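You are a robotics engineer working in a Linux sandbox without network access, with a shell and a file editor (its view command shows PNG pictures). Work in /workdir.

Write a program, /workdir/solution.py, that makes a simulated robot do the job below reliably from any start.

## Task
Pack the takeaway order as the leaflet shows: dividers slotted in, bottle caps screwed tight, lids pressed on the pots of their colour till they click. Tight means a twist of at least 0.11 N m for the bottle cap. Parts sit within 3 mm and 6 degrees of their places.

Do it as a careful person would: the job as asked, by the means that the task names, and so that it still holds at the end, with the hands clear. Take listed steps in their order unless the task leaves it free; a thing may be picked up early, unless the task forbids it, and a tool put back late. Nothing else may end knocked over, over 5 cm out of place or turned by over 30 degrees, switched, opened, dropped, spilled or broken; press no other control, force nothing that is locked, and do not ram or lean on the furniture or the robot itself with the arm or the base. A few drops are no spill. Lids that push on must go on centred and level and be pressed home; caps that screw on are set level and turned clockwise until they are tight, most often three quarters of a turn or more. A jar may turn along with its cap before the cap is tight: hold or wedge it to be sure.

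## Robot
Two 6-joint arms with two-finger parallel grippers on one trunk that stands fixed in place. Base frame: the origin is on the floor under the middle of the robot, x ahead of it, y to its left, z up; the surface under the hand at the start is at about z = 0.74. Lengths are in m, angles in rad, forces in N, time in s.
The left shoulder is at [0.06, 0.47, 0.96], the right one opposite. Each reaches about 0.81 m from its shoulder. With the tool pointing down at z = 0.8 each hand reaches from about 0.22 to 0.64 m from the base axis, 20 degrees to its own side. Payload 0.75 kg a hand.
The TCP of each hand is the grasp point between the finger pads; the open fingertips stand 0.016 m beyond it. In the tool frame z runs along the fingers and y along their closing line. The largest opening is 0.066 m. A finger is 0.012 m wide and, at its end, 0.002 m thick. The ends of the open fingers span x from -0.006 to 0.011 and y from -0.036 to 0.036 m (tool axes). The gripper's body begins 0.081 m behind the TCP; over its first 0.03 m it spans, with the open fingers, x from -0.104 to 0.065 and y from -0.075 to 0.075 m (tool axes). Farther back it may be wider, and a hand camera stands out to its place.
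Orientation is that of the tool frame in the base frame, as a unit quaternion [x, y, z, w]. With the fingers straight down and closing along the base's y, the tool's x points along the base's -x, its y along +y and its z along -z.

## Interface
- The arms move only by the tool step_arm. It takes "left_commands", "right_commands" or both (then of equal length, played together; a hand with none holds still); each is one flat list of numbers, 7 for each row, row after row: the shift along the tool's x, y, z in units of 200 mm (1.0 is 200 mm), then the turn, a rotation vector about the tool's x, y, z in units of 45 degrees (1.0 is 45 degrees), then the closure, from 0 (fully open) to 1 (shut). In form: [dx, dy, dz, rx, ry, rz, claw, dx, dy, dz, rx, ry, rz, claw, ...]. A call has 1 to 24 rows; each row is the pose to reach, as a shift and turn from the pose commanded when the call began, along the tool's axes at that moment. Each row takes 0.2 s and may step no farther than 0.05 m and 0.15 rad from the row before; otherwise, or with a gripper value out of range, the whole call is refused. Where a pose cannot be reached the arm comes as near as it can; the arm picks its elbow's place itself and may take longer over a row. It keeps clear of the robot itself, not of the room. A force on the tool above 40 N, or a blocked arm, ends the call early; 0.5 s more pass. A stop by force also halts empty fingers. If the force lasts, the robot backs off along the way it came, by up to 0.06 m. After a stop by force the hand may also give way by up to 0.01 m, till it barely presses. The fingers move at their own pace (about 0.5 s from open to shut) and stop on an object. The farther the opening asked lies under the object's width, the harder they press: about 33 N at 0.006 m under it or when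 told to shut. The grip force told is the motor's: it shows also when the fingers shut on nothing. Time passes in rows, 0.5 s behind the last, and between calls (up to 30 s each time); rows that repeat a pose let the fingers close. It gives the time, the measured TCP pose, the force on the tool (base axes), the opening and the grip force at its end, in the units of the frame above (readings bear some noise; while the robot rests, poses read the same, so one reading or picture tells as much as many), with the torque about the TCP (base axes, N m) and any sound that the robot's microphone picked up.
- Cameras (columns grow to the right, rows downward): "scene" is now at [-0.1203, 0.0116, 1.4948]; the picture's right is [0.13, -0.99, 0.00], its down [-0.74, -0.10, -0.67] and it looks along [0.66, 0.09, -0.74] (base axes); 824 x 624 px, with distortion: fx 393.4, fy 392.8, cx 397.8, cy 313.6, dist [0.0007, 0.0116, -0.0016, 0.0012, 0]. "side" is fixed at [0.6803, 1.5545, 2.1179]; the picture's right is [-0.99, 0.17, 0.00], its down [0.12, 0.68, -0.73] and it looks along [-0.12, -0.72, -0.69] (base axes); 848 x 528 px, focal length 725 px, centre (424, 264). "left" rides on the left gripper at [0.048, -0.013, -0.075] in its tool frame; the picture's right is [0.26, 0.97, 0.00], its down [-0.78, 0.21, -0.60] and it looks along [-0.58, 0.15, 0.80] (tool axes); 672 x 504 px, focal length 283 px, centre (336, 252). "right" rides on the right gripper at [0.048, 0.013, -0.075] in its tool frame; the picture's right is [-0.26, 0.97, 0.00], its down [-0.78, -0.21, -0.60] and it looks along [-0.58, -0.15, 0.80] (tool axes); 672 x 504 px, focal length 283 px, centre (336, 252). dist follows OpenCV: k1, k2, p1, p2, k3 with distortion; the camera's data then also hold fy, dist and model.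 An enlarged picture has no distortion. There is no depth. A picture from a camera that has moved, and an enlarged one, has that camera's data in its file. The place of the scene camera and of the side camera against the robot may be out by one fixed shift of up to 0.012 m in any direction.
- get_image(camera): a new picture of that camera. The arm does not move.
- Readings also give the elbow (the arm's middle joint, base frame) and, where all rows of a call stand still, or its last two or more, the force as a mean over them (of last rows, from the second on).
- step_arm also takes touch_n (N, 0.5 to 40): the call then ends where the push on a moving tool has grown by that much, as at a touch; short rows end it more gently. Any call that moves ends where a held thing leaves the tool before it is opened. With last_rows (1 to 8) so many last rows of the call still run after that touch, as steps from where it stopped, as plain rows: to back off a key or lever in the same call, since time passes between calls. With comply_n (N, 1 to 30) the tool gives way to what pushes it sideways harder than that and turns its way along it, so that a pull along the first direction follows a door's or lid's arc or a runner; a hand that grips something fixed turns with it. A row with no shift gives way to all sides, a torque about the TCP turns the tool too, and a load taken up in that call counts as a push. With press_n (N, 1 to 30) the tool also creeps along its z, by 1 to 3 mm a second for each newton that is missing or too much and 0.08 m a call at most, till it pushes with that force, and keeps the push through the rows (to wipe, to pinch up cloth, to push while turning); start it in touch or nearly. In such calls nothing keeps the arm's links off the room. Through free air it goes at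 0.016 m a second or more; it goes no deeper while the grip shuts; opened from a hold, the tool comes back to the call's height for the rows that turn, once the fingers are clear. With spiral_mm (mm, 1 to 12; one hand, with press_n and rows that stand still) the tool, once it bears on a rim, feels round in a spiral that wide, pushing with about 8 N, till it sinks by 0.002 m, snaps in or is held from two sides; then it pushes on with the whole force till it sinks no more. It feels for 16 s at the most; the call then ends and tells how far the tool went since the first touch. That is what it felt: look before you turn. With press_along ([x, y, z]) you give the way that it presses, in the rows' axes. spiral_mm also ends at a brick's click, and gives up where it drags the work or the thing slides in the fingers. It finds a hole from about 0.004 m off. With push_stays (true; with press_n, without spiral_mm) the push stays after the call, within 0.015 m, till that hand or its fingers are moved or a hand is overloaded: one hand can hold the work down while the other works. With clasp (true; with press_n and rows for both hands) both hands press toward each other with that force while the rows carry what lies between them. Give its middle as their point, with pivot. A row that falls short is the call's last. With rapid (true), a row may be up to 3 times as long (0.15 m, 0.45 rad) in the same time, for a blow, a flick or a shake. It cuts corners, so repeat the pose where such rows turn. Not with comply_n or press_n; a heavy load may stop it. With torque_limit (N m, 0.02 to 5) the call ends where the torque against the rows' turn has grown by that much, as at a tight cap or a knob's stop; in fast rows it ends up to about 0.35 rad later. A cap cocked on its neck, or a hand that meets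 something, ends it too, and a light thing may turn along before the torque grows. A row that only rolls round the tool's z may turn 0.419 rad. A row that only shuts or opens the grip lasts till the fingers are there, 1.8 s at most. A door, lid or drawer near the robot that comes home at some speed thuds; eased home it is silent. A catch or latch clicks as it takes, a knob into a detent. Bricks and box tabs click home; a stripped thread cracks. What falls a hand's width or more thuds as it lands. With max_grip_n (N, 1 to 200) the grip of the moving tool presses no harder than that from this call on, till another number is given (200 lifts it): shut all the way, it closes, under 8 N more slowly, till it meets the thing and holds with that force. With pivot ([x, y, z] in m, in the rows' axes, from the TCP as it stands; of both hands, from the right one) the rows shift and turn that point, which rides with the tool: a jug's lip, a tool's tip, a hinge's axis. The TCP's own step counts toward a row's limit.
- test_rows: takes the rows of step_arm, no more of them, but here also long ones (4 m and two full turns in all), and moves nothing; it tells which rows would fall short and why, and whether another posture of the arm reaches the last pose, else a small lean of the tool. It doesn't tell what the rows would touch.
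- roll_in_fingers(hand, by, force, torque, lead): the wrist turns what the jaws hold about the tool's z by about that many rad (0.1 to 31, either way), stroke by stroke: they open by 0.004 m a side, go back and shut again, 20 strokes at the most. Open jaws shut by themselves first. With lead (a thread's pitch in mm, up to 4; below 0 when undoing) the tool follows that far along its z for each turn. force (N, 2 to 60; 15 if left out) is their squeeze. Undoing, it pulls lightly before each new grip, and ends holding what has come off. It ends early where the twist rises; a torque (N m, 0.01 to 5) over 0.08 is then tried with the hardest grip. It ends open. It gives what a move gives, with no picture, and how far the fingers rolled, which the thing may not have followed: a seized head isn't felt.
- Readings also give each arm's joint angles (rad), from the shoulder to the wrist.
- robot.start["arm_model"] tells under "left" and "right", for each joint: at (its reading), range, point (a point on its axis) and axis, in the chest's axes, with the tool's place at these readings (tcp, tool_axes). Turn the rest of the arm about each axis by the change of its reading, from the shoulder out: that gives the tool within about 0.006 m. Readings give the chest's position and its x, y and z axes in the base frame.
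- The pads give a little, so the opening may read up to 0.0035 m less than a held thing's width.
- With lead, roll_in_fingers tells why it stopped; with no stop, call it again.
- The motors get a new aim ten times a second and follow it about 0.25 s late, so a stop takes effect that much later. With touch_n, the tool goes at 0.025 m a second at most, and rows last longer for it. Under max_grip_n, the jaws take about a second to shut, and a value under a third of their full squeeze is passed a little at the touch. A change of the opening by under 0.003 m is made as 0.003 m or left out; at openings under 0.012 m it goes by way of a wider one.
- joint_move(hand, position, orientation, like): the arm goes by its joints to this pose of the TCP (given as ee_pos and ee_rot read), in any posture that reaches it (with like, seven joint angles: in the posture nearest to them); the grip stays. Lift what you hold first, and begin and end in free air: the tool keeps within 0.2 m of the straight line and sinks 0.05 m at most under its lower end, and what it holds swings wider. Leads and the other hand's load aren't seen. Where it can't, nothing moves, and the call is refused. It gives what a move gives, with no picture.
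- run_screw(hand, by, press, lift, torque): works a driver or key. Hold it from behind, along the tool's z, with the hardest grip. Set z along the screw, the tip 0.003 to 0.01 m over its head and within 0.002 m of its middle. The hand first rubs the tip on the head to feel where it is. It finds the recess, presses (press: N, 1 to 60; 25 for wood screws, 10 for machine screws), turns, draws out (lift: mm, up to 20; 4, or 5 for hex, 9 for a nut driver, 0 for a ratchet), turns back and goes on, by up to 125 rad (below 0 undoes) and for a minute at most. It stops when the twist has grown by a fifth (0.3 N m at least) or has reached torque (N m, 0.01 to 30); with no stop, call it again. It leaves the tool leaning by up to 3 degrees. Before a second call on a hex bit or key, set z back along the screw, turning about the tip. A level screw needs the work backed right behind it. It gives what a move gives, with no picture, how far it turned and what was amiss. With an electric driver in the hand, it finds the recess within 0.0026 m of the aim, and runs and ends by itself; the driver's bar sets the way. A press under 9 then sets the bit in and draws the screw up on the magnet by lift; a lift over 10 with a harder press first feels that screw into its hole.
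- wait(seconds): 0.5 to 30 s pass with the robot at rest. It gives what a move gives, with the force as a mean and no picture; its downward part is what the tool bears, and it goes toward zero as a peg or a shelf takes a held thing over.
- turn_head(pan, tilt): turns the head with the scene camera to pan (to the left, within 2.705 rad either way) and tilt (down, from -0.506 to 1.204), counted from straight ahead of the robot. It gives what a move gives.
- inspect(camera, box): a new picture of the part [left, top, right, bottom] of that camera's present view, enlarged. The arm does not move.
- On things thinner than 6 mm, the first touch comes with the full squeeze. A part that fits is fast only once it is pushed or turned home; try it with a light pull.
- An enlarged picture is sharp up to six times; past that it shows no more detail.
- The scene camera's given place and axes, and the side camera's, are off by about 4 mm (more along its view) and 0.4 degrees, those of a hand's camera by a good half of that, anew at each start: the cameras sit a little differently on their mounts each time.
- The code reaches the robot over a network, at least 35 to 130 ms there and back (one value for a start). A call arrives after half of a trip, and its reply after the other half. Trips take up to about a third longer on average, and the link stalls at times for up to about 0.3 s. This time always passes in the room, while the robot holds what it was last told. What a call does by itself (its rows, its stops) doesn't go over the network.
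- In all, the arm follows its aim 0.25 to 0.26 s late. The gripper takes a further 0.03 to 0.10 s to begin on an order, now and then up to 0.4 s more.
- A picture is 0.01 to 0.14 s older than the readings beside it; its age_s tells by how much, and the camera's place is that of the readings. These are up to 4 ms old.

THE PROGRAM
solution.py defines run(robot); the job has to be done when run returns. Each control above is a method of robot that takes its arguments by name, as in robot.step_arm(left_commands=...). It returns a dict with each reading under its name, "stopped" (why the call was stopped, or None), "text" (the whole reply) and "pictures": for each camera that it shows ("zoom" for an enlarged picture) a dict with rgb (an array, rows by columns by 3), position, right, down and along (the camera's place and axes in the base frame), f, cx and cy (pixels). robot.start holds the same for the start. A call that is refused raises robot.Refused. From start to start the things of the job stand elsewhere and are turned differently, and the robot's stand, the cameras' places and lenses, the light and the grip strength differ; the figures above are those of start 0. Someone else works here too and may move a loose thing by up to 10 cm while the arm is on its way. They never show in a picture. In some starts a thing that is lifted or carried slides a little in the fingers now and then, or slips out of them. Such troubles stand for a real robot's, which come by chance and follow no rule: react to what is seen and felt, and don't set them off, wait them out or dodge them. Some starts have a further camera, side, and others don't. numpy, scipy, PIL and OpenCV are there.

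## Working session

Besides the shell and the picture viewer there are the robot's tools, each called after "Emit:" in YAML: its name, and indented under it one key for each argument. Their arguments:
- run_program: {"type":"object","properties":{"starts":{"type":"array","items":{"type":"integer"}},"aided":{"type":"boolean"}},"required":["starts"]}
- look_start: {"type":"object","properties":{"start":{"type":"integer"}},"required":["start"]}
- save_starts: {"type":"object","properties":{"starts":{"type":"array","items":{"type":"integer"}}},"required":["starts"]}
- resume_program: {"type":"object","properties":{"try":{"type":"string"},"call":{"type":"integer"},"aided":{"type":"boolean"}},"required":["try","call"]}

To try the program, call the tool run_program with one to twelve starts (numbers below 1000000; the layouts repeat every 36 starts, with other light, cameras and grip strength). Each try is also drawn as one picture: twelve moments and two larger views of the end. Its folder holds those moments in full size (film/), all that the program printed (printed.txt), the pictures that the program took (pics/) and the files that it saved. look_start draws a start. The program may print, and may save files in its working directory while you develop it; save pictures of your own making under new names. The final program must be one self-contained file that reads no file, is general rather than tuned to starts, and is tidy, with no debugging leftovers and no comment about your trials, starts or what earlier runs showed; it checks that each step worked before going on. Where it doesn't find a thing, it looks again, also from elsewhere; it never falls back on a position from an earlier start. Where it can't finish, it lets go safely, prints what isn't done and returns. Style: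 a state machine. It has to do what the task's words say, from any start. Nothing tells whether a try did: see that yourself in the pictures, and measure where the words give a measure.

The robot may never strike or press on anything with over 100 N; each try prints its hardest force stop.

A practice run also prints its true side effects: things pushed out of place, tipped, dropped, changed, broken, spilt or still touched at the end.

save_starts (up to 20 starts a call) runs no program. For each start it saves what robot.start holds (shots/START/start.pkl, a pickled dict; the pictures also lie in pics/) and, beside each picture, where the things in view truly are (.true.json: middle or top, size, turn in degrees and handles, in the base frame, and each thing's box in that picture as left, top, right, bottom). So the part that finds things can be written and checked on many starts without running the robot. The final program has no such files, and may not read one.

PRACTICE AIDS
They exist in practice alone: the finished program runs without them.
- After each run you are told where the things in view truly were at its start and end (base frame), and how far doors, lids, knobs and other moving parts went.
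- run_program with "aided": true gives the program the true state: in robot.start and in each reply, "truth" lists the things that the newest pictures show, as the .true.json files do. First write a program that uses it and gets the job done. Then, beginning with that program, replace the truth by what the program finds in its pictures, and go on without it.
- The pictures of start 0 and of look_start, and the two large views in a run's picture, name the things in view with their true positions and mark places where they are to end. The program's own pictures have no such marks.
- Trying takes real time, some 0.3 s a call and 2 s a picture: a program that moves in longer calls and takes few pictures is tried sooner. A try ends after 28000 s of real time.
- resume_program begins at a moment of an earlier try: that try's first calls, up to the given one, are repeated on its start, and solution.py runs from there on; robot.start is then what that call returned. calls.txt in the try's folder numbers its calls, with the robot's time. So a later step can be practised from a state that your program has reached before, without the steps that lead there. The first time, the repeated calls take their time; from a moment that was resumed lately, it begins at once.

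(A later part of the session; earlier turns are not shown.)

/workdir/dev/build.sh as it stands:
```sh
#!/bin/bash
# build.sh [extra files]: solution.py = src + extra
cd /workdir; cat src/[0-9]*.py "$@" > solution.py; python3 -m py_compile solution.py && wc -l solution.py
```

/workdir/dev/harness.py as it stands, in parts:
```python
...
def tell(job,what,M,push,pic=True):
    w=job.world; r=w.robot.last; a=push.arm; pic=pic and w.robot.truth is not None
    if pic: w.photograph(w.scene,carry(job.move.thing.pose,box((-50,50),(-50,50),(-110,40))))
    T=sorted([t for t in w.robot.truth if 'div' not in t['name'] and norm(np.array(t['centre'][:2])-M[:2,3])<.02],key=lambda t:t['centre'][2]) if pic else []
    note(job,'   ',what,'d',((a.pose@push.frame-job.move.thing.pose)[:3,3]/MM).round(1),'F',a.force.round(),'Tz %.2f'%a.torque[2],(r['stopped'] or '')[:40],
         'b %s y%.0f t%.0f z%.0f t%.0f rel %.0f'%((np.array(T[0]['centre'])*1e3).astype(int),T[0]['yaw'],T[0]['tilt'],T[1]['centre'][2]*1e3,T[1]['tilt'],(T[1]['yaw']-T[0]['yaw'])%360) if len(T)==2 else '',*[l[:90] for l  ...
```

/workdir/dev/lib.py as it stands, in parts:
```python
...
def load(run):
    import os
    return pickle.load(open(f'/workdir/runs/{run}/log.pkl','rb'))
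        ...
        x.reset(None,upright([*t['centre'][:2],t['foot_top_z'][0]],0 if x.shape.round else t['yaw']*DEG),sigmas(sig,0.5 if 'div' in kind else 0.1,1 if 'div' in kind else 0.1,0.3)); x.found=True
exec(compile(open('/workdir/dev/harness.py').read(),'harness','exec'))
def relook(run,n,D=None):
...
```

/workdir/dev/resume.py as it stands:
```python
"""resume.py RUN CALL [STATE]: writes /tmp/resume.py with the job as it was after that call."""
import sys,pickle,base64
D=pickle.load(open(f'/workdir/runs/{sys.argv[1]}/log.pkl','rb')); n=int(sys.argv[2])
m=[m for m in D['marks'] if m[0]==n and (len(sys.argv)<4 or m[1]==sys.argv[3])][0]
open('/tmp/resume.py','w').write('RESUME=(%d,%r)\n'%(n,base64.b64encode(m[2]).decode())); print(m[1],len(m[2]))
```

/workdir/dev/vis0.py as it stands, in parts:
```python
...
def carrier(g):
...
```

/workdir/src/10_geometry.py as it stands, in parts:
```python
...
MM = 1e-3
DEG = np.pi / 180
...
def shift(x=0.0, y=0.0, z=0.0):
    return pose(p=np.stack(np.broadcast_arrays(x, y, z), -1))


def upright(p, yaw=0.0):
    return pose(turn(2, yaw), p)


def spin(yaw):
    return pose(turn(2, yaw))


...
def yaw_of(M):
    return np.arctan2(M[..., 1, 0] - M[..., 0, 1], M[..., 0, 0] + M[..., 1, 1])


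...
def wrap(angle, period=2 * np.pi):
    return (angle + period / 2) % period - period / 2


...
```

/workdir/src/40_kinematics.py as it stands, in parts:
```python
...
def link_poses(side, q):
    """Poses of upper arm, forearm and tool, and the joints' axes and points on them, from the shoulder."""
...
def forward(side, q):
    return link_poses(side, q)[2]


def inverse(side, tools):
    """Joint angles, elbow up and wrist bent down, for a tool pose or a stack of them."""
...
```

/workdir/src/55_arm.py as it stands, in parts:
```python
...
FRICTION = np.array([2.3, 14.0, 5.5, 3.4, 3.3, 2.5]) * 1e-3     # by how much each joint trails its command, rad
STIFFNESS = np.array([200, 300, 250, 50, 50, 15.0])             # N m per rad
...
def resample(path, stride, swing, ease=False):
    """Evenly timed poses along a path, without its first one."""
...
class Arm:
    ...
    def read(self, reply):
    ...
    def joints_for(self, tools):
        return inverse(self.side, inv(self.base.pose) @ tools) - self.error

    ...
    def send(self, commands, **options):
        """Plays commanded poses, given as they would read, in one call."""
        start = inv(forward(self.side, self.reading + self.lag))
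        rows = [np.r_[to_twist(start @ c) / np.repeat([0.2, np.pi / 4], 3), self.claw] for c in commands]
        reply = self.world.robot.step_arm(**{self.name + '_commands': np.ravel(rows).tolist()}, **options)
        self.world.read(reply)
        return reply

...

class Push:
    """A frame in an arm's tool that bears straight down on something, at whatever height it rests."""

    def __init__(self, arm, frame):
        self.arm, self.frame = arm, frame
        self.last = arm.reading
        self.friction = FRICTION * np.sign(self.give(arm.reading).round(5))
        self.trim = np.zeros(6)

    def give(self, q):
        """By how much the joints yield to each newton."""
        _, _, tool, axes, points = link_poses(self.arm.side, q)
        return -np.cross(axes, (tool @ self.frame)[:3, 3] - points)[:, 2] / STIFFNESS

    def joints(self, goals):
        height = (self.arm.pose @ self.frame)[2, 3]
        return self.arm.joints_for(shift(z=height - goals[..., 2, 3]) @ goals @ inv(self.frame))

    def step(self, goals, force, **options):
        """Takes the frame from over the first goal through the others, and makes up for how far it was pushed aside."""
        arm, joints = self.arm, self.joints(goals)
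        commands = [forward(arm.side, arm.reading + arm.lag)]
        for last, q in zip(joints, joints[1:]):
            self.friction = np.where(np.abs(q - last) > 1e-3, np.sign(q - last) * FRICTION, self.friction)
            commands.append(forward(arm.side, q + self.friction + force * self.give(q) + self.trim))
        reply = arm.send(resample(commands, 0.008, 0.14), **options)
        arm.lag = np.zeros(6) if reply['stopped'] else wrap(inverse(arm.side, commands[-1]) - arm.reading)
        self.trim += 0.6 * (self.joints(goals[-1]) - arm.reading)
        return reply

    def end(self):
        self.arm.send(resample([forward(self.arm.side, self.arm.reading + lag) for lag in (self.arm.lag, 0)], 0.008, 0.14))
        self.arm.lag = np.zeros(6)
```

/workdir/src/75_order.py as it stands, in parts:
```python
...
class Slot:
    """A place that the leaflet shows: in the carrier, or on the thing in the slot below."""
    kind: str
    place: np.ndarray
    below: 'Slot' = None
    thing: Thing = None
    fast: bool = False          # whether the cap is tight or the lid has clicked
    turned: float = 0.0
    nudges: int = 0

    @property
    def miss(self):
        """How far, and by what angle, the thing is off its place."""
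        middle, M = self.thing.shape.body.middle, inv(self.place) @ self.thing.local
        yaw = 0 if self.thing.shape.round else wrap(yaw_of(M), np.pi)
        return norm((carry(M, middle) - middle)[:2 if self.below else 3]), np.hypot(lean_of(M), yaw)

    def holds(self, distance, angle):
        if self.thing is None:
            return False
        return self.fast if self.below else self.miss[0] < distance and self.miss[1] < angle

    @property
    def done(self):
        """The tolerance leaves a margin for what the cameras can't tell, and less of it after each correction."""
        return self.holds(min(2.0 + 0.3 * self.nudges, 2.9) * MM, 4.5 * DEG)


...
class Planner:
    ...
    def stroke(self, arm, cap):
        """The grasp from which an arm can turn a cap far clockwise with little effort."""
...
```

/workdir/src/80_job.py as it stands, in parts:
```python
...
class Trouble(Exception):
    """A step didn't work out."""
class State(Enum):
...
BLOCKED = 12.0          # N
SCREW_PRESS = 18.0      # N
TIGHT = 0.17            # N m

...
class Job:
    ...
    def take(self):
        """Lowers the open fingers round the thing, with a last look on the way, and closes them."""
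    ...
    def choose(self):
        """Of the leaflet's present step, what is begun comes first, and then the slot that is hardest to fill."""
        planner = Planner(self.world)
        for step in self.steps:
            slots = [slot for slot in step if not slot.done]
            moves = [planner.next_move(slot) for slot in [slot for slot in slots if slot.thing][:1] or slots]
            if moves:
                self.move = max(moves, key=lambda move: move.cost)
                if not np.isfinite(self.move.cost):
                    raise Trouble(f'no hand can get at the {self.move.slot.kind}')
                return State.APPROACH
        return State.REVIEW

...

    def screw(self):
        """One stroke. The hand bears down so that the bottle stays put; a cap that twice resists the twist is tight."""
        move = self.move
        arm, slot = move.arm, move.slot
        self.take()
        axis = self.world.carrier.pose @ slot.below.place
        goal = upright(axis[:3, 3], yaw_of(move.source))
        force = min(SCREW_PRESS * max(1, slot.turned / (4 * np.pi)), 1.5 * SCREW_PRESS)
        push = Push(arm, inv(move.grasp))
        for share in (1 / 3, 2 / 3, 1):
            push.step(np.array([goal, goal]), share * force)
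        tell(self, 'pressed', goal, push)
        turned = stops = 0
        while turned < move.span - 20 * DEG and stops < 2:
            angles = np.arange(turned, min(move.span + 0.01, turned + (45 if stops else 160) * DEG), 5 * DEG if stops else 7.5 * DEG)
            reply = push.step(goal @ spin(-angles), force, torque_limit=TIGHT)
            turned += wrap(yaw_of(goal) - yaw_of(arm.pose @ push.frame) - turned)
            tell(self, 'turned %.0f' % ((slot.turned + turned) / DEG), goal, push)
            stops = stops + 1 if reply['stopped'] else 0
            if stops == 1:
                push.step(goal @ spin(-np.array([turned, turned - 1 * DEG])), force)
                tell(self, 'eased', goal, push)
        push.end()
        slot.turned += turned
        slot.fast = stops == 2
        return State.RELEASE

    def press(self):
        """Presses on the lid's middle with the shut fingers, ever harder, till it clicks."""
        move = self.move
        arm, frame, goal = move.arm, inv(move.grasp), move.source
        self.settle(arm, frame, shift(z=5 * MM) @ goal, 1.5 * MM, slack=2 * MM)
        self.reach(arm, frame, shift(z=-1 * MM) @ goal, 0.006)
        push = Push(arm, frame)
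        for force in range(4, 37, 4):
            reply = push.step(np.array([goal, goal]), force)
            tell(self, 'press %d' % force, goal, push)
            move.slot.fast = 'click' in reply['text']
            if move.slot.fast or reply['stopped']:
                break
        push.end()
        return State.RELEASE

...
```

```bash
cd /workdir; cut -c1-250 runs/018_start9/notes.txt | grep "turned\|pressed\|eased\|CHOOSE" | cut -c1-5,13- | sed 's/  */ /g' | tail -n +37 | grep -v "CHOOSE cap SCREW" | cut -c1-200 | head -60
```

```text
 504 pressed d [ 0.2 0.7 -0.7] F [ 8. -4. 28.] Tz 0.04 b [388 284 803] y-157 t0 z858 t0 rel 168
 506 turned 2351 d [-1.6 3. -4.7] F [-4. 4. 20.] Tz 0.22 b [387 286 803] y59 t0 z858 t0 rel 169
 508 turned 2509 d [-5.1 -3.6 -5.4] F [ 4. -5. 14.] Tz 0.16 b [383 280 803] y-97 t0 z858 t0 rel 169
 512 CHOOSE bottle NUDGE left span 0 cost 0.0 lean 0 off 0 
 544 pressed d [-0.8 0.9 -1.6] F [-5. 4. 26.] Tz -0.05 b [388 284 803] y-98 t0 z858 t0 rel 169
 546 turned 2567 d [-1.6 4.6 -5.5] F [-4. 2. -1.] Tz -0.03 stopped in row 10 (left hand): the torqu b [386 288 803] y-144 t0 z859 t0 rel 168 stopped in row 10 (left hand): the torque grew by the amoun
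 548 eased d [ 0.5 0.5 -6.3] F [ 2. 0. 29.] Tz 0.23 b [388 284 803] y161 t0 z858 t0 rel 169
 550 turned 2630 d [ 0.5 0. -6.3] F [-4. 3. 30.] Tz 0.34 b [388 283 803] y154 t0 z858 t0 rel 169
 552 turned 2797 d [-2.8 1. -8.5] F [ 7. -4. 15.] Tz 0.20 b [386 285 803] y-11 t0 z858 t0 rel 169
 554 turned 2831 d [-1.9 -0.3 -8.8] F [ 4. -4. 22.] Tz 0.26 b [386 283 803] y-44 t0 z858 t0 rel 169
 573 pressed d [0.5 0.2 0.1] F [ 2. -3. 27.] Tz 0.04 b [387 283 803] y-45 t0 z858 t0 rel 169
 575 turned 2868 d [ 0.2 4.1 -0.1] F [-4. 2. -1.] Tz 0.00 stopped in row 6 (left hand): the torque b [387 288 803] y-82 t0 z859 t0 rel 169 stopped in row 6 (left hand): the torque grew by the amount a
 577 eased d [-1.2 2.9 -1.3] F [-5. 3. 28.] Tz 0.40 b [386 286 803] y-148 t0 z858 t0 rel 168
 579 turned 2937 d [-1.4 4.1 -6.1] F [-2. 2. 23.] Tz 0.33 b [386 287 803] y-159 t0 z858 t0 rel 168
 581 turned 3106 d [ 0.3 1. -7.6] F [ 7. -5. 15.] Tz 0.21 b [386 283 803] y33 t0 z858 t0 rel 168
 583 turned 3156 d [-1.5 -0.4 -7.7] F [ 0. -3. 18.] Tz 0.12 b [384 283 803] y-17 t0 z858 t0 rel 169
 587 CHOOSE bottle NUDGE left span 0 cost 0.0 lean 0 off 0 
 621 pressed d [ 1. -0.7 -2.1] F [-3. 2. 32.] Tz 0.03 b [386 285 803] y-17 t0 z858 t1 rel 169
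 623 turned 3172 d [ 3. -0.2 -2.5] F [-3. 2. -1.] Tz -0.02 stopped in row 3 (left hand): the torque b [389 285 803] y-34 t0 z859 t0 rel 169 stopped in row 3 (left hand): the torque grew by the amount 
 625 eased d [ 1.1 -3. -5. ] F [-8. 3. 29.] Tz 0.37 b [387 282 803] y-112 t0 z858 t0 rel 168
 627 turned 3234 d [ 1.1 -3.8 -8.7] F [ 1. -1. 1.] Tz 0.04 stopped in row 4 (left hand): the torque b [387 281 803] y-102 t0 z859 t0 rel 169 stopped in row 4 (left hand): the torque grew by the amount
 631 CHOOSE bottle NUDGE left span 0 cost 0.0 lean 0 off 0 
 648 CHOOSE cap BRING left span 0 cost 0.1 lean 0 off 0 
 683 pressed d [ 0.3 -0.2 1.2] F [ 6. -2. 22.] Tz 0.05 b [518 287 803] y169 t0 z863 t0 rel 187
 685 turned 157 d [-0.1 0.9 -0.5] F [-2. 0. 19.] Tz 0.03 b [518 287 803] y169 t0 z862 t0 rel 30
 687 turned 315 d [-0.9 0.6 -2.1] F [11. -5. 12.] Tz 0.01 b [517 287 803] y168 t0 z860 t0 rel 234
 707 pressed d [ 0.8 -0.4 -1.8] F [-9. 3. 21.] Tz -0.02 b [517 287 803] y168 t0 z860 t0 rel 234
 709 turned 472 d [ 1.2 0.1 -3.1] F [-7. 2. 18.] Tz -0.02 b [518 287 803] y167 t0 z859 t0 rel 78
 711 turned 629 d [ 1.2 1. -3.9] F [11. -5. 11.] Tz 0.17 b [518 288 803] y68 t0 z859 t0 rel 20
 730 pressed d [-0.3 0.3 -0.2] F [-3. 2. 21.] Tz 0.09 b [518 288 803] y68 t0 z858 t0 rel 20
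 732 turned 785 d [ 1.3 0.1 -0.4] F [ 8. -4. 19.] Tz 0.26 b [520 288 803] y-74 t0 z858 t0 rel 7
 734 turned 942 d [-1.2 -0.8 -0.1] F [ 6. -2. 8.] Tz 0.09 b [517 287 803] y128 t0 z859 t0 rel 7
 752 pressed d [ 0.8 0.3 -1.8] F [-13. 6. 27.] Tz -0.02 b [516 288 803] y129 t0 z858 t0 rel 6
 754 turned 960 d [ 1.9 -0.6 -7.5] F [ 2. -2. 2.] Tz -0.11 stopped in row 4 (left hand): the torque b [518 288 803] y124 t0 z859 t0 rel 7 stopped in row 4 (left hand): the torque grew by the amount as
 756 eased d [ 1.2 -0.7 -7.5] F [-10. 4. 25.] Tz 0.36 b [518 287 803] y45 t0 z858 t0 rel 7
 758 turned 1033 d [ 1.6 -1.5 -8.5] F [-8. 3. 24.] Tz 0.21 b [518 287 803] y46 t0 z858 t0 rel 12
 760 turned 1204 d [ 1.7 -4.4 -8.8] F [ 6. -3. 19.] Tz 0.26 b [517 282 803] y-119 t0 z858 t0 rel 7
 762 turned 1263 d [-0.4 -3.3 -8.9] F [ 6. -3. 17.] Tz 0.20 b [514 284 803] y-177 t0 z858 t0 rel 7
 766 CHOOSE bottle NUDGE left span 0 cost 0.0 lean 0 off 0 
 803 pressed d [-0. -0. -3.2] F [-1. 2. 28.] Tz -0.03 b [518 287 803] y-176 t0 z858 t0 rel 7
 805 turned 1292 d [ 0.7 -1.7 -3.3] F [ 8. -3. 2.] Tz -0.10 stopped in row 6 (left hand): the torque b [519 286 803] y154 t0 z859 t0 rel 7 stopped in row 6 (left hand): the torque grew by the amount a
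 807 eased d [-3.9 -2. -3.4] F [-6. 3. 29.] Tz 0.35 b [515 285 803] y82 t0 z858 t0 rel 7
 809 turned 1345 d [-4.1 -5. -8.6] F [ 6. -2. 2.] Tz 0.05 stopped in row 4 (left hand): the torque b [515 283 803] y91 t0 z859 t0 rel 6 stopped in row 4 (left hand): the torque grew by the amount aske
```

```bash
cd /workdir; python3 - <<'E'
def sub(fn,a,b,c=1):
    s=open(fn).read(); assert a in s,(fn,a); open(fn,'w').write(s.replace(a,b) if c==0 else s.replace(a,b,c))
s=open('src/55_arm.py').read()
s=s[:s.index('class Push:')]+'''class Push:
    """A frame in an arm's tool that bears straight down on something, at whatever height it rests."""

    def __init__(self, arm, frame):
        self.arm, self.frame = arm, frame
        self.force = 0.0
        self.friction = FRICTION * np.sign(self.give(arm.reading).round(5))
        self.trim = np.zeros(6)

    def give(self, q):
        """By how much the joints yield to each newton."""
        _, _, tool, axes, points = link_poses(self.arm.side, q)
        return -np.cross(axes, (tool @ self.frame)[:3, 3] - points)[:, 2] / STIFFNESS

    def joints(self, goals):
        height = (self.arm.pose @ self.frame)[2, 3]
        return self.arm.joints_for(shift(z=height - goals[0][2, 3]) @ goals @ inv(self.frame))

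    def step(self, goals, force, **options):
        """Takes the frame from over the first goal through the others, and makes up for how far it was pushed aside."""
        arm, joints = self.arm, self.joints(goals)
        commands = [forward(arm.side, arm.reading + arm.lag)]
        for last, q in zip(joints, joints[1:]):
            self.friction = np.where(np.abs(q - last) > 1e-3, np.sign(q - last) * FRICTION, self.friction)
            commands.append(forward(arm.side, q + self.friction + force * self.give(q) + self.trim))
        reply = arm.send(resample(commands, 0.008, 0.14), **options)
        if reply['stopped']:
            self.force, arm.lag, self.trim = 0.0, np.zeros(6), np.zeros(6)
            self.friction = FRICTION * np.sign(self.give(arm.reading).round(5))
        else:
            self.force, arm.lag = force, wrap(inverse(arm.side, commands[-1]) - arm.reading)
            self.trim += 0.6 * (self.joints(goals[-1:])[0] - arm.reading) * [1, 1, 1, 1, 1, 0]
        return reply

    def build(self, goal, force):
        while self.force < force:
            if self.step(np.array([goal, goal]), min(self.force + 7, force))['stopped']:
                raise Trouble('the hand has met something hard')

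    def slacken(self, lag):
        self.arm.send(resample([forward(self.arm.side, self.arm.reading + x) for x in (self.arm.lag, lag)], 0.008, 0.14))
        self.arm.lag = lag
'''
open('src/55_arm.py','w').write(s)
s=open('src/80_job.py').read()
a=s.index('    def screw(self)'); b=s.index('    def press(self)')
s=s[:a]+'''    def screw(self):
        """One stroke. The hand bears down so that the bottle stays put; a cap that keeps resisting the twist is tight."""
        move = self.move
        arm, slot = move.arm, move.slot
        self.take()
        axis = self.world.carrier.pose @ slot.below.place
        start = upright(axis[:3, 3], yaw_of(move.source))
        push, turned = Push(arm, inv(move.grasp)), 0.0
        while turned < move.span - 20 * DEG and not slot.fast:
            force = np.interp(slot.turned / (2 * np.pi), [0.9, 1.2, 2, 3], [12, 19, 19, 24])
            push.build(start @ spin(-turned), force)
            angles = np.arange(turned, min(turned + 61 * DEG, move.span + 0.01), 7.5 * DEG)
            reply = push.step(shift(z=-PITCH * angles / (2 * np.pi)) @ start @ spin(-angles), force, torque_limit=TIGHT)
            more = wrap(yaw_of(start) - yaw_of(arm.pose @ push.frame) - turned)
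            turned, slot.turned = turned + more, slot.turned + more
            tell(self, 'turned %.0f f%.0f' % (slot.turned / DEG, force), start, push)
            slot.stops = slot.stops + 1 if reply['stopped'] else 0
            slot.fast = slot.stops == 3
            if not reply['stopped']:
                push.slacken(arm.lag * [1, 1, 1, 1, 1, 0])
        push.slacken(np.zeros(6))
        return State.RELEASE

'''+s[b:]
s=s.replace("        push.end()\n","        push.slacken(np.zeros(6))\n")
s=s.replace("SCREW_PRESS = 18.0      # N\nTIGHT = 0.17 ","PITCH = 3 * MM\nTIGHT = 0.11 ")
s=s.replace('''        for step in self.steps:
            slots = [slot for slot in step if not slot.done]
''','''        unfastened = [slot for slot in itertools.chain(*self.steps) if slot.below and slot.thing]
        for step in [unfastened] + self.steps:
            slots = [slot for slot in step if not slot.done]
''')
open('src/80_job.py','w').write(s)
sub('src/75_order.py',"    turned: float = 0.0\n","    turned: float = 0.0\n    stops: int = 0              # turns in a row that the cap has resisted\n")
sub('dev/harness.py',"(r['stopped'] or '')[:40]","(r['stopped'] or '')[:18]")
sub('dev/harness.py',"'left|right|chest|head|clock'","'left|right|chest|head|clock|stopped'")
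E
sed -i 's/n>800/n>1000/' /tmp/x_old.py; dev/build.sh dev/harness.py /tmp/resume.py /tmp/x_old.py; grep -h "" runs/018_start9/calls.txt | sed -n '240,243p' | cut -c1-200; python3 - <<'E'
import pickle,glob
for f in sorted(glob.glob('/workdir/runs/*/log.pkl')):
    try: L=pickle.load(open(f,'rb'))['log']
    except Exception as e: continue
    print(f[14:-8],[round(max(r.get(a+'_grip_force',0) for _,_,r in L)) for a in('left','right')],end='; ')
E
```

```text
1989 solution.py
240 314.0 s step_arm
241 314.1 s get_image
242 315.3 s step_arm
243 316.2 s step_arm
006_start0 [0, 0]; 006_start1 [0, 0]; 006_start2 [0, 0]; 006_start3 [0, 0]; 007_start5 [0, 0]; 008_start1 [0, 0]; 008_start12 [0, 0]; 008_start13 [0, 0]; 008_start2 [0, 0]; 008_start3 [0, 0]; 008_start4 [0, 0]; 009_start6 [0, 32]; 009_start9 [0, 0]; 010_start6 [0, 33]; 010_start9 [34, 0]; 012_start6 [25, 32]; 012_start9 [33, 0]; 014_start5 [33, 0]; 014_start9 [33, 0]; 015_start9 [34, 0]; 016_start9 [33, 0]; 017_start6 [33, 32]; 018_start9 [34, 0]; 
```

Emit:
resume_program:
  try: "014_start9"
  call: 209
  aided: true

```text
start 9: the program ran to its end; ended at 1189 s after 784 calls; force stops 2, the hardest at 43 N; side effects: none; picture: runs/019_start9/film.png
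truly, at the start (base frame, m): takeaway carrier middle [0.456, 0.255, 0.757], turned -177.0 degrees; long divider middle [0.339, -0.097, 0.766], turned -91.0 degrees; short divider middle [0.259, -0.096, 0.766], turned -91.0 degrees; short divider middle [0.299, -0.097, 0.766], turned -91.0 degrees; ayran bottle middle [0.564, 0.077, 0.8], turned 3.0 degrees; ayran bottle middle [0.506, 0.448, 0.8], turned -164.0 degrees; ayran bottle middle [0.557, 0.643, 0.8], turned 52.0 degrees; relish pot middle [0.505, -0.323, 0.766], turned -10.0 degrees; mustard pot middle [0.678, -0.203, 0.766], turned 85.0 degrees; herb dip pot middle [0.572, -0.012, 0.766], turned -116.0 degrees; wrapped toast middle [0.329, 0.496, 0.78], turned 53.0 degrees; wrapped toast middle [0.329, 0.594, 0.78], turned 170.0 degrees; bottle cap middle [0.236, 0.275, 0.747], turned -171.0 degrees; bottle cap middle [0.393, 0.681, 0.747], turned 63.0 degrees; bottle cap middle [0.282, 0.707, 0.747], turned 55.0 degrees; red pot lid middle [0.418, -0.023, 0.745], turned 155.0 degrees
truly, at the end (base frame, m): takeaway carrier middle [0.455, 0.251, 0.757], turned -177.0 degrees; long divider middle [0.456, 0.251, 0.762], turned 3.0 degrees; short divider middle [0.488, 0.252, 0.762], turned -86.0 degrees; short divider middle [0.423, 0.249, 0.762], turned -86.0 degrees; ayran bottle middle [0.454, 0.284, 0.803], turned -75.0 degrees; ayran bottle middle [0.52, 0.286, 0.803], turned 34.0 degrees; ayran bottle middle [0.389, 0.281, 0.803], turned -125.0 degrees; relish pot middle [0.391, 0.211, 0.769], turned 62.0 degrees; mustard pot middle [0.457, 0.219, 0.769], turned 142.0 degrees; herb dip pot middle [0.521, 0.222, 0.769], turned -38.0 degrees; wrapped toast middle [0.338, 0.247, 0.783], turned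 -87.0 degrees; wrapped toast middle [0.573, 0.257, 0.783], turned 93.0 degrees; bottle cap middle [0.454, 0.284, 0.859], turned 21.0 degrees; bottle cap middle [0.389, 0.281, 0.859], turned 44.0 degrees; bottle cap middle [0.52, 0.286, 0.859], turned 34.0 degrees; red pot lid middle [0.391, 0.21, 0.794], turned -44.0 degrees
approach: the red lid is not where it was
calls 993 clock 1189.3 done 13
```

```bash
cd /workdir; cut -c1-230 runs/019_start9/notes.txt | grep -v "^ *[0-9]* *[0-9.]* *\(sink\|settle\)" | grep -v "APPROACH\|RELEASE\|SCREW cap" | cut -c1-5,13- | sed 's/  */ /g' | tail -n +6 | head -120
```

```text
 236 turned 239 f12 d [-1.7 -0.6 -0.4] F [ 5. -3. 4.] Tz -0.01 b [388 283 803] y13 t0 z861 t0 rel 115
 239 turned 298 f12 d [-2.7 -1.3 -0.7] F [ 8. -4. 5.] Tz 0.03 b [386 282 803] y11 t0 z861 t0 rel 57
 242 turned 320 f12 d [-3.9 -0.6 -1. ] F [ 3. -3. 6.] Tz -0.07 b [385 283 803] y8 t0 z860 t0 rel 38
 247 CHECK cap err [ 0.1 -0.2 -1. -0.2 -0.6 -157.5] fit 82/87
 247 CHOOSE cap SCREW left span 315 cost 1.4 lean 0 off 0 
 262 turned 380 f12 d [ 7.3 -0. -1.6] F [-7. 4. 15.] Tz 0.12 b [392 283 803] y-3 t0 z860 t1 rel 351
 266 turned 439 f16 d [ 7.1 0.1 -2.1] F [-4. 3. 16.] Tz 0.00 b [391 283 803] y-3 t0 z859 t0 rel 291
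 270 turned 499 f19 d [ 4.7 -0.5 -2.6] F [10. -4. 19.] Tz 0.10 b [390 283 803] y-4 t0 z859 t1 rel 232
 273 turned 558 f19 d [-2. -1.7 -2.9] F [ 6. -3. 10.] Tz 0.19 b [383 282 803] y-14 t0 z859 t0 rel 183
 276 turned 615 f19 d [-1. -0.4 -3. ] F [-5. 2. -2.] Tz -0.02 stopped in row 8 ( b [385 283 803] y-64 t0 z859 t0 rel 177
 281 turned 628 f19 d [ 5.9 1.3 -3.3] F [ 1. -0. 1.] Tz -0.09 stopped in row 2 ( b [390 285 803] y-76 t1 z859 t1 rel 176
 285 CHECK cap err [ 0.2 -0.5 -3.1 -0. 0.1 -150. ] fit 82/88
 285 CHOOSE cap SCREW left span 322 cost 1.4 lean 0 off 0 
 302 turned 684 f19 d [-2.4 -7. -0.5] F [-4. 2. -0.] Tz 0.03 stopped in row 8 ( b [388 278 803] y-124 t0 z859 t0 rel 168
 306 CHECK cap err [ 0.1 0.3 -4.5 0. -2.5 -157.5] fit 80/87
 306 CHOOSE toast NUDGE left span 0 cost 0.8 lean 15 off 12 
 317 GRIP toast open 27.8 inhand [ 1. -0. 0.8 -0.2 0.2 -0.2] fit 81/100
 319 SET toast err [ 0. -0.8 -0.8 0.1 -0.1 0.4] fit 81/100
 322 CHECK toast err [-1.8 -0.1 -0.2 0.4 0.4 0.3] fit 125/130
 322 CHOOSE bottle NUDGE left span 0 cost 0.0 lean 0 off 0 
 334 GRIP bottle open 35.2 inhand [ 0.5 0.4 -2.8 0.1 -0.1 0. ] fit 60/75
 340 SET bottle err [-0.6 0.6 0.2 -0.1 0.2 0.1] fit 60/75
 343 CHECK bottle err [-0.2 0.3 0.1 -0. -0.1 0.1] fit 56/77
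 343 CHOOSE cap BRING left span 0 cost 0.1 lean 0 off 0 
 353 GRIP cap open 35.5 inhand [ 0.3 0. -0.2 -0.2 0.1 0. ] fit 90/112
 357 CARRY cap err [ 1.1 -0.2 17.6 -0.1 -0.3 0.1] fit 49/75
 362 SET cap err [ 2.6 -0.2 0.8 -0.1 -0.3 0.2] fit 49/75
 365 CHECK cap err [-0.1 -0. 0.4 -0.4 0.6 -0. ] fit 83/89
 365 CHOOSE cap SCREW left span 322 cost 1.4 lean 0 off 0 
 377 turned 59 f12 d [-0.4 -0.8 -0.1] F [-7. 3. 11.] Tz 0.06 b [518 289 803] y172 t0 z862 t0 rel 121
 380 turned 119 f12 d [-1.2 0.2 -0.2] F [-2. 0. 13.] Tz 0.10 b [518 289 803] y172 t0 z862 t0 rel 62
 383 turned 178 f12 d [-0.1 1.4 -1.2] F [-8. 3. 12.] Tz 0.08 b [518 289 803] y171 t0 z861 t0 rel 3
 386 turned 238 f12 d [ 0.5 1.8 -1.5] F [13. -5. 6.] Tz 0.05 b [518 289 803] y171 t0 z861 t0 rel 304
 389 turned 297 f12 d [ 0.9 0.5 -1.9] F [11. -5. 8.] Tz 0.05 b [517 289 803] y169 t0 z861 t0 rel 247
 392 turned 318 f12 d [ 0.3 0.1 -1.8] F [13. -4. 6.] Tz 0.03 b [517 289 803] y169 t0 z860 t0 rel 226
 397 CHECK cap err [ 0.1 -0. -0.9 0.2 0.5 -157.5] fit 81/87
 397 CHOOSE cap SCREW left span 322 cost 1.4 lean 0 off 0 
 409 turned 378 f12 d [ 4.4 -0.6 0.7] F [-9. 4. 13.] Tz -0.05 b [519 289 803] y165 t1 z860 t1 rel 170
 413 turned 438 f16 d [ 3.6 -0.2 -0.4] F [-4. 2. 15.] Tz 0.06 b [518 290 803] y165 t0 z859 t0 rel 110
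 417 turned 497 f19 d [ 3.1 -0.7 -1. ] F [ 3. -1. 21.] Tz 0.08 b [518 289 803] y164 t0 z859 t0 rel 52
 420 turned 556 f19 d [-1.3 -5.6 -1.4] F [ 4. -3. 11.] Tz 0.18 b [514 284 803] y142 t0 z859 t0 rel 15
 423 turned 586 f19 d [ 1. -0.3 -1.3] F [ 7. -3. 3.] Tz -0.02 stopped in row 5 ( b [516 290 803] y114 t0 z859 t0 rel 13
 428 turned 592 f19 d [ 2. -0.8 -1.3] F [ 0. -0. 2.] Tz -0.11 stopped in row 3 ( b [517 289 803] y111 t0 z859 t0 rel 10
 433 turned 635 f19 d [ 2.8 1.7 -1.5] F [ 9. -3. 14.] Tz 0.19 b [518 291 803] y70 t0 z858 t0 rel 8
 438 CHECK cap err [ 0. -0.1 -2.9 -0.4 -0.2 -157.7] fit 83/89
 438 CHOOSE cap SCREW left span 322 cost 1.4 lean 0 off 0 
 457 turned 653 f19 d [ 4.7 -4.1 -1.3] F [12. -5. 3.] Tz -0.14 stopped in row 3 ( b [523 287 803] y53 t0 z859 t0 rel 8
 462 turned 676 f19 d [-0.6 -5.3 -1.8] F [ 7. -3. 3.] Tz -0.09 stopped in row 4 ( b [518 286 803] y37 t0 z859 t0 rel 0
 467 turned 680 f19 d [ 2.4 -3.9 -2.3] F [13. -4. 4.] Tz -0.10 stopped in row 3 ( b [521 287 803] y33 t0 z859 t0 rel 1
 471 CHECK cap err [ 0.2 -0. -3.8 -1. -0.5 -157.4] fit 79/91
 471 CHOOSE bottle NUDGE left span 0 cost 0.0 lean 0 off 0 
 482 GRIP bottle open 35.5 inhand [-1.2 -0.2 -0.5 -0.1 0.2 0. ] fit 77/90
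 486 SET bottle err [ 0.9 -0.4 0.9 -0.1 -0.1 0.3] fit 77/90
 489 CHECK bottle err [ 1.2 -0.5 -0. -0. -0.1 -0.1] fit 69/87
 489 CHOOSE cap BRING left span 0 cost 1.3 lean 8 off 0 
 499 GRIP cap open 35.9 inhand [-1.5 -0. -0.8 0.2 0.5 -0. ] fit 83/111
 504 CARRY cap err [-0.5 -0.6 18.4 -0.4 0.4 -0.1] fit 77/102
 511 SET cap err [-0.7 0.3 0.1 -0. -0. -0.1] fit 77/102
 514 CHECK cap err [-0.1 -0.1 0.4 -0.2 0.3 0.1] fit 84/91
 514 CHOOSE cap SCREW left span 315 cost 1.4 lean 0 off 0 
 529 turned 60 f12 d [ 2.7 -0.2 -1.6] F [-7. 3. 16.] Tz 0.04 b [456 283 803] y47 t0 z862 t0 rel 219
 532 turned 119 f12 d [ 3.1 -0.3 -2.1] F [-3. 0. 13.] Tz 0.00 b [455 284 803] y47 t0 z862 t0 rel 159
 535 turned 179 f12 d [ 2.5 -1. -2.7] F [ 8. -2. 16.] Tz 0.14 b [455 284 803] y46 t0 z861 t0 rel 101
 538 turned 239 f12 d [-2.3 0.2 -3. ] F [ 4. -3. 4.] Tz 0.03 b [451 286 803] y44 t0 z861 t0 rel 43
 541 turned 298 f12 d [-1.7 0.9 -3.6] F [ 5. -3. 7.] Tz -0.03 b [452 286 803] y42 t0 z861 t1 rel 345
 546 CHECK cap err [ 0.2 0.1 -0.8 0.2 0.3 -157.5] fit 82/89
 546 CHOOSE cap SCREW left span 315 cost 1.4 lean 0 off 0 
 564 turned 358 f12 d [ 3. -1.5 0.1] F [-4. 4. 18.] Tz 0.02 b [454 284 803] y40 t1 z860 t1 rel 287
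 568 turned 418 f14 d [ 3. -1.9 -0.5] F [ 1. 1. 16.] Tz 0.00 b [454 284 803] y40 t0 z860 t0 rel 227
 572 turned 477 f18 d [ 2.5 -2.2 -1.2] F [-3. 1. 19.] Tz 0.07 b [454 284 803] y39 t0 z859 t0 rel 169
 576 turned 537 f19 d [-0.8 -1.7 -1.7] F [ 9. -5. 11.] Tz 0.13 b [451 285 803] y35 t0 z859 t0 rel 113
 579 turned 564 f19 d [ 0.5 1.3 -1.6] F [ 6. -2. 3.] Tz -0.02 stopped in row 6 ( b [453 288 803] y16 t0 z859 t0 rel 105
 584 turned 567 f19 d [ 2.1 -0.6 -1.9] F [ 4. -2. 2.] Tz -0.03 stopped in row 3 ( b [454 286 803] y16 t0 z859 t0 rel 102
 589 turned 611 f19 d [ 1.3 -2.6 -1.9] F [ 8. -5. 16.] Tz 0.20 b [454 283 803] y-27 t0 z858 t0 rel 101
 594 CHECK cap err [ 0.2 0.2 -2.4 -0.4 0.2 -157.4] fit 83/90
 594 CHOOSE cap SCREW left span 315 cost 1.4 lean 0 off 0 
 609 turned 628 f19 d [2.3 1.6 0.6] F [ 7. -3. 3.] Tz -0.07 stopped in row 4 ( b [456 285 803] y-41 t0 z859 t0 rel 98
 614 turned 646 f19 d [0.7 0.5 0.5] F [ 9. -4. 4.] Tz -0.08 stopped in row 4 ( b [454 284 803] y-56 t0 z859 t0 rel 96
 619 turned 676 f19 d [ 0.7 1.6 -2.6] F [-0. 1. 0.] Tz -0.03 stopped in row 6 ( b [454 285 803] y-75 t0 z859 t0 rel 95
 623 CHECK cap err [ 0.3 0.2 -3.9 -0.1 0.9 -157.6] fit 83/90
 623 CHOOSE yellow pot BRING right span 0 cost 10.1 lean 29 off 0 RELAY
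 637 GRIP yellow pot open 51.1 inhand [ 1.4 -0.1 3.1 0.2 -0.6 -0. ] fit 119/130
 641 CARRY yellow pot err [ 0.1 0. 11.5 -0. -0. -0.1] fit 100/130
 643 SET yellow pot err [ 0.7 0.2 -0.6 -0. -0.2 0.1] fit 100/130
 646 CHECK yellow pot err [ 0.7 0.5 -0.9 -0.2 -0.3 0.1] fit 122/130
 646 CHOOSE red pot BRING right span 0 cost 7.8 lean 15 off 0 RELAY
 657 GRIP red pot open 51.1 inhand [ 1.2 0. 1.5 -0. -0.8 0. ] fit 117/130
 661 CARRY red pot err [ 0.5 -1. 10.3 -0.2 0. 0.1] fit 112/130
 663 SET red pot err [ 0.2 -0.4 -0.9 0.1 -0.1 -0.3] fit 112/130
 666 CHECK red pot err [ 0.8 0.2 -0.9 -0.1 0.2 -0.4] fit 127/130
 666 CHOOSE green pot BRING left span 0 cost 6.0 lean 43 off 0 
 680 GRIP green pot open 50.7 inhand [0.4 0.1 1.6 0.1 0.2 0. ] fit 110/130
 684 CARRY green pot err [ 1.4 -2. 48.3 0. -0.5 -0. ] fit 75/86
 701 SET green pot err [ 0.8 -0.1 0.4 -0.4 -0.1 -0. ] fit 80/91
 704 CHECK green pot err [ 0. 0.5 -0.2 0.2 -0.5 0.1] fit 51/66
 704 CHOOSE yellow pot BRING left span 0 cost 2.0 lean 8 off 0 
 716 GRIP yellow pot open 51.1 inhand [ 1.3 -0.1 3.3 -0.3 -0.2 0. ] fit 123/130
 721 CARRY yellow pot err [ 1.1 -3.7 48.2 -0.4 -0.1 0. ] fit 104/130
 727 SET yellow pot err [-0. 0.6 -0.3 0.1 0.1 -0.1] fit 104/130
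 730 CHECK yellow pot err [ 0.4 0.8 -0.3 0.4 -0. 0. ] fit 115/126
 730 CHOOSE red pot BRING left span 0 cost 1.3 lean 8 off 0 
 741 GRIP red pot open 50.7 inhand [ 0.4 0.1 2.8 -0.1 -0.1 0. ] fit 127/130
 745 CARRY red pot err [ 0.6 0.5 48.2 -0.3 -0. 0.2] fit 124/130
 751 SET red pot err [ 0.8 0.1 -0.1 0. -0.3 0.3] fit 124/130
 754 CHECK red pot err [ 0.8 0.1 -0.3 0.2 0.3 0.1] fit 119/126
 754 CHOOSE yellow lid BRING right span 0 cost 7.5 lean 0 off 0 RELAY
 768 GRIP yellow lid open 57.3 inhand [ 1.4 -0.1 0.3 -0.3 -1.3 -0. ] fit 126/130
 772 CARRY yellow lid err [-0.2 -2.6 9.3 0. -0.1 0. ] fit 112/130
 774 SET yellow lid err [ 0.1 -0.8 -0.3 -0. 0. -0.2] fit 112/130
 777 CHECK yellow lid err [ 0.7 -0.7 -0.6 -0. 0.1 0.1] fit 120/130
 777 CHOOSE red lid BRING left span 0 cost 3.4 lean 15 off 0 
 791 GRIP red lid open 57.3 inhand [-1.6 0.1 1.6 0.1 -0.3 0. ] fit 130/130
 796 CARRY red lid err [-1.8 3. 16.4 0.5 0.1 -0.1] fit 130/130
 800 SET red lid err [ 0.5 -0.2 0.7 -0. -0.1 0.1] fit 130/130
 803 CHECK red lid err [ 0.2 -0.1 1.1 0.8 -0.1 0. ] fit 130/130
 803 CHOOSE red lid PRESS left span 0 cost 6.4 lean 0 off 0 
 812 press 4 d [-0.2 0.1 -0.6] F [ 1. -2. 12.] Tz 0.02 b [393 215 769] y64 t0 z794 t0 rel 253
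 814 press 8 d [ 0. 0.1 -0.7] F [ 4. -3. 16.] Tz 0.05 b [393 215 769] y64 t0 z794 t0 rel 253
 816 press 12 d [ 0.2 0. -0.7] F [-3. 2. 18.] Tz 0.03 b [393 215 769] y64 t0 z794 t0 rel 253
 818 press 16 d [ 0.4 -0.1 -0.5] F [-2. 1. 22.] Tz 0.07 b [393 215 769] y64 t0 z794 t0 rel 253
```

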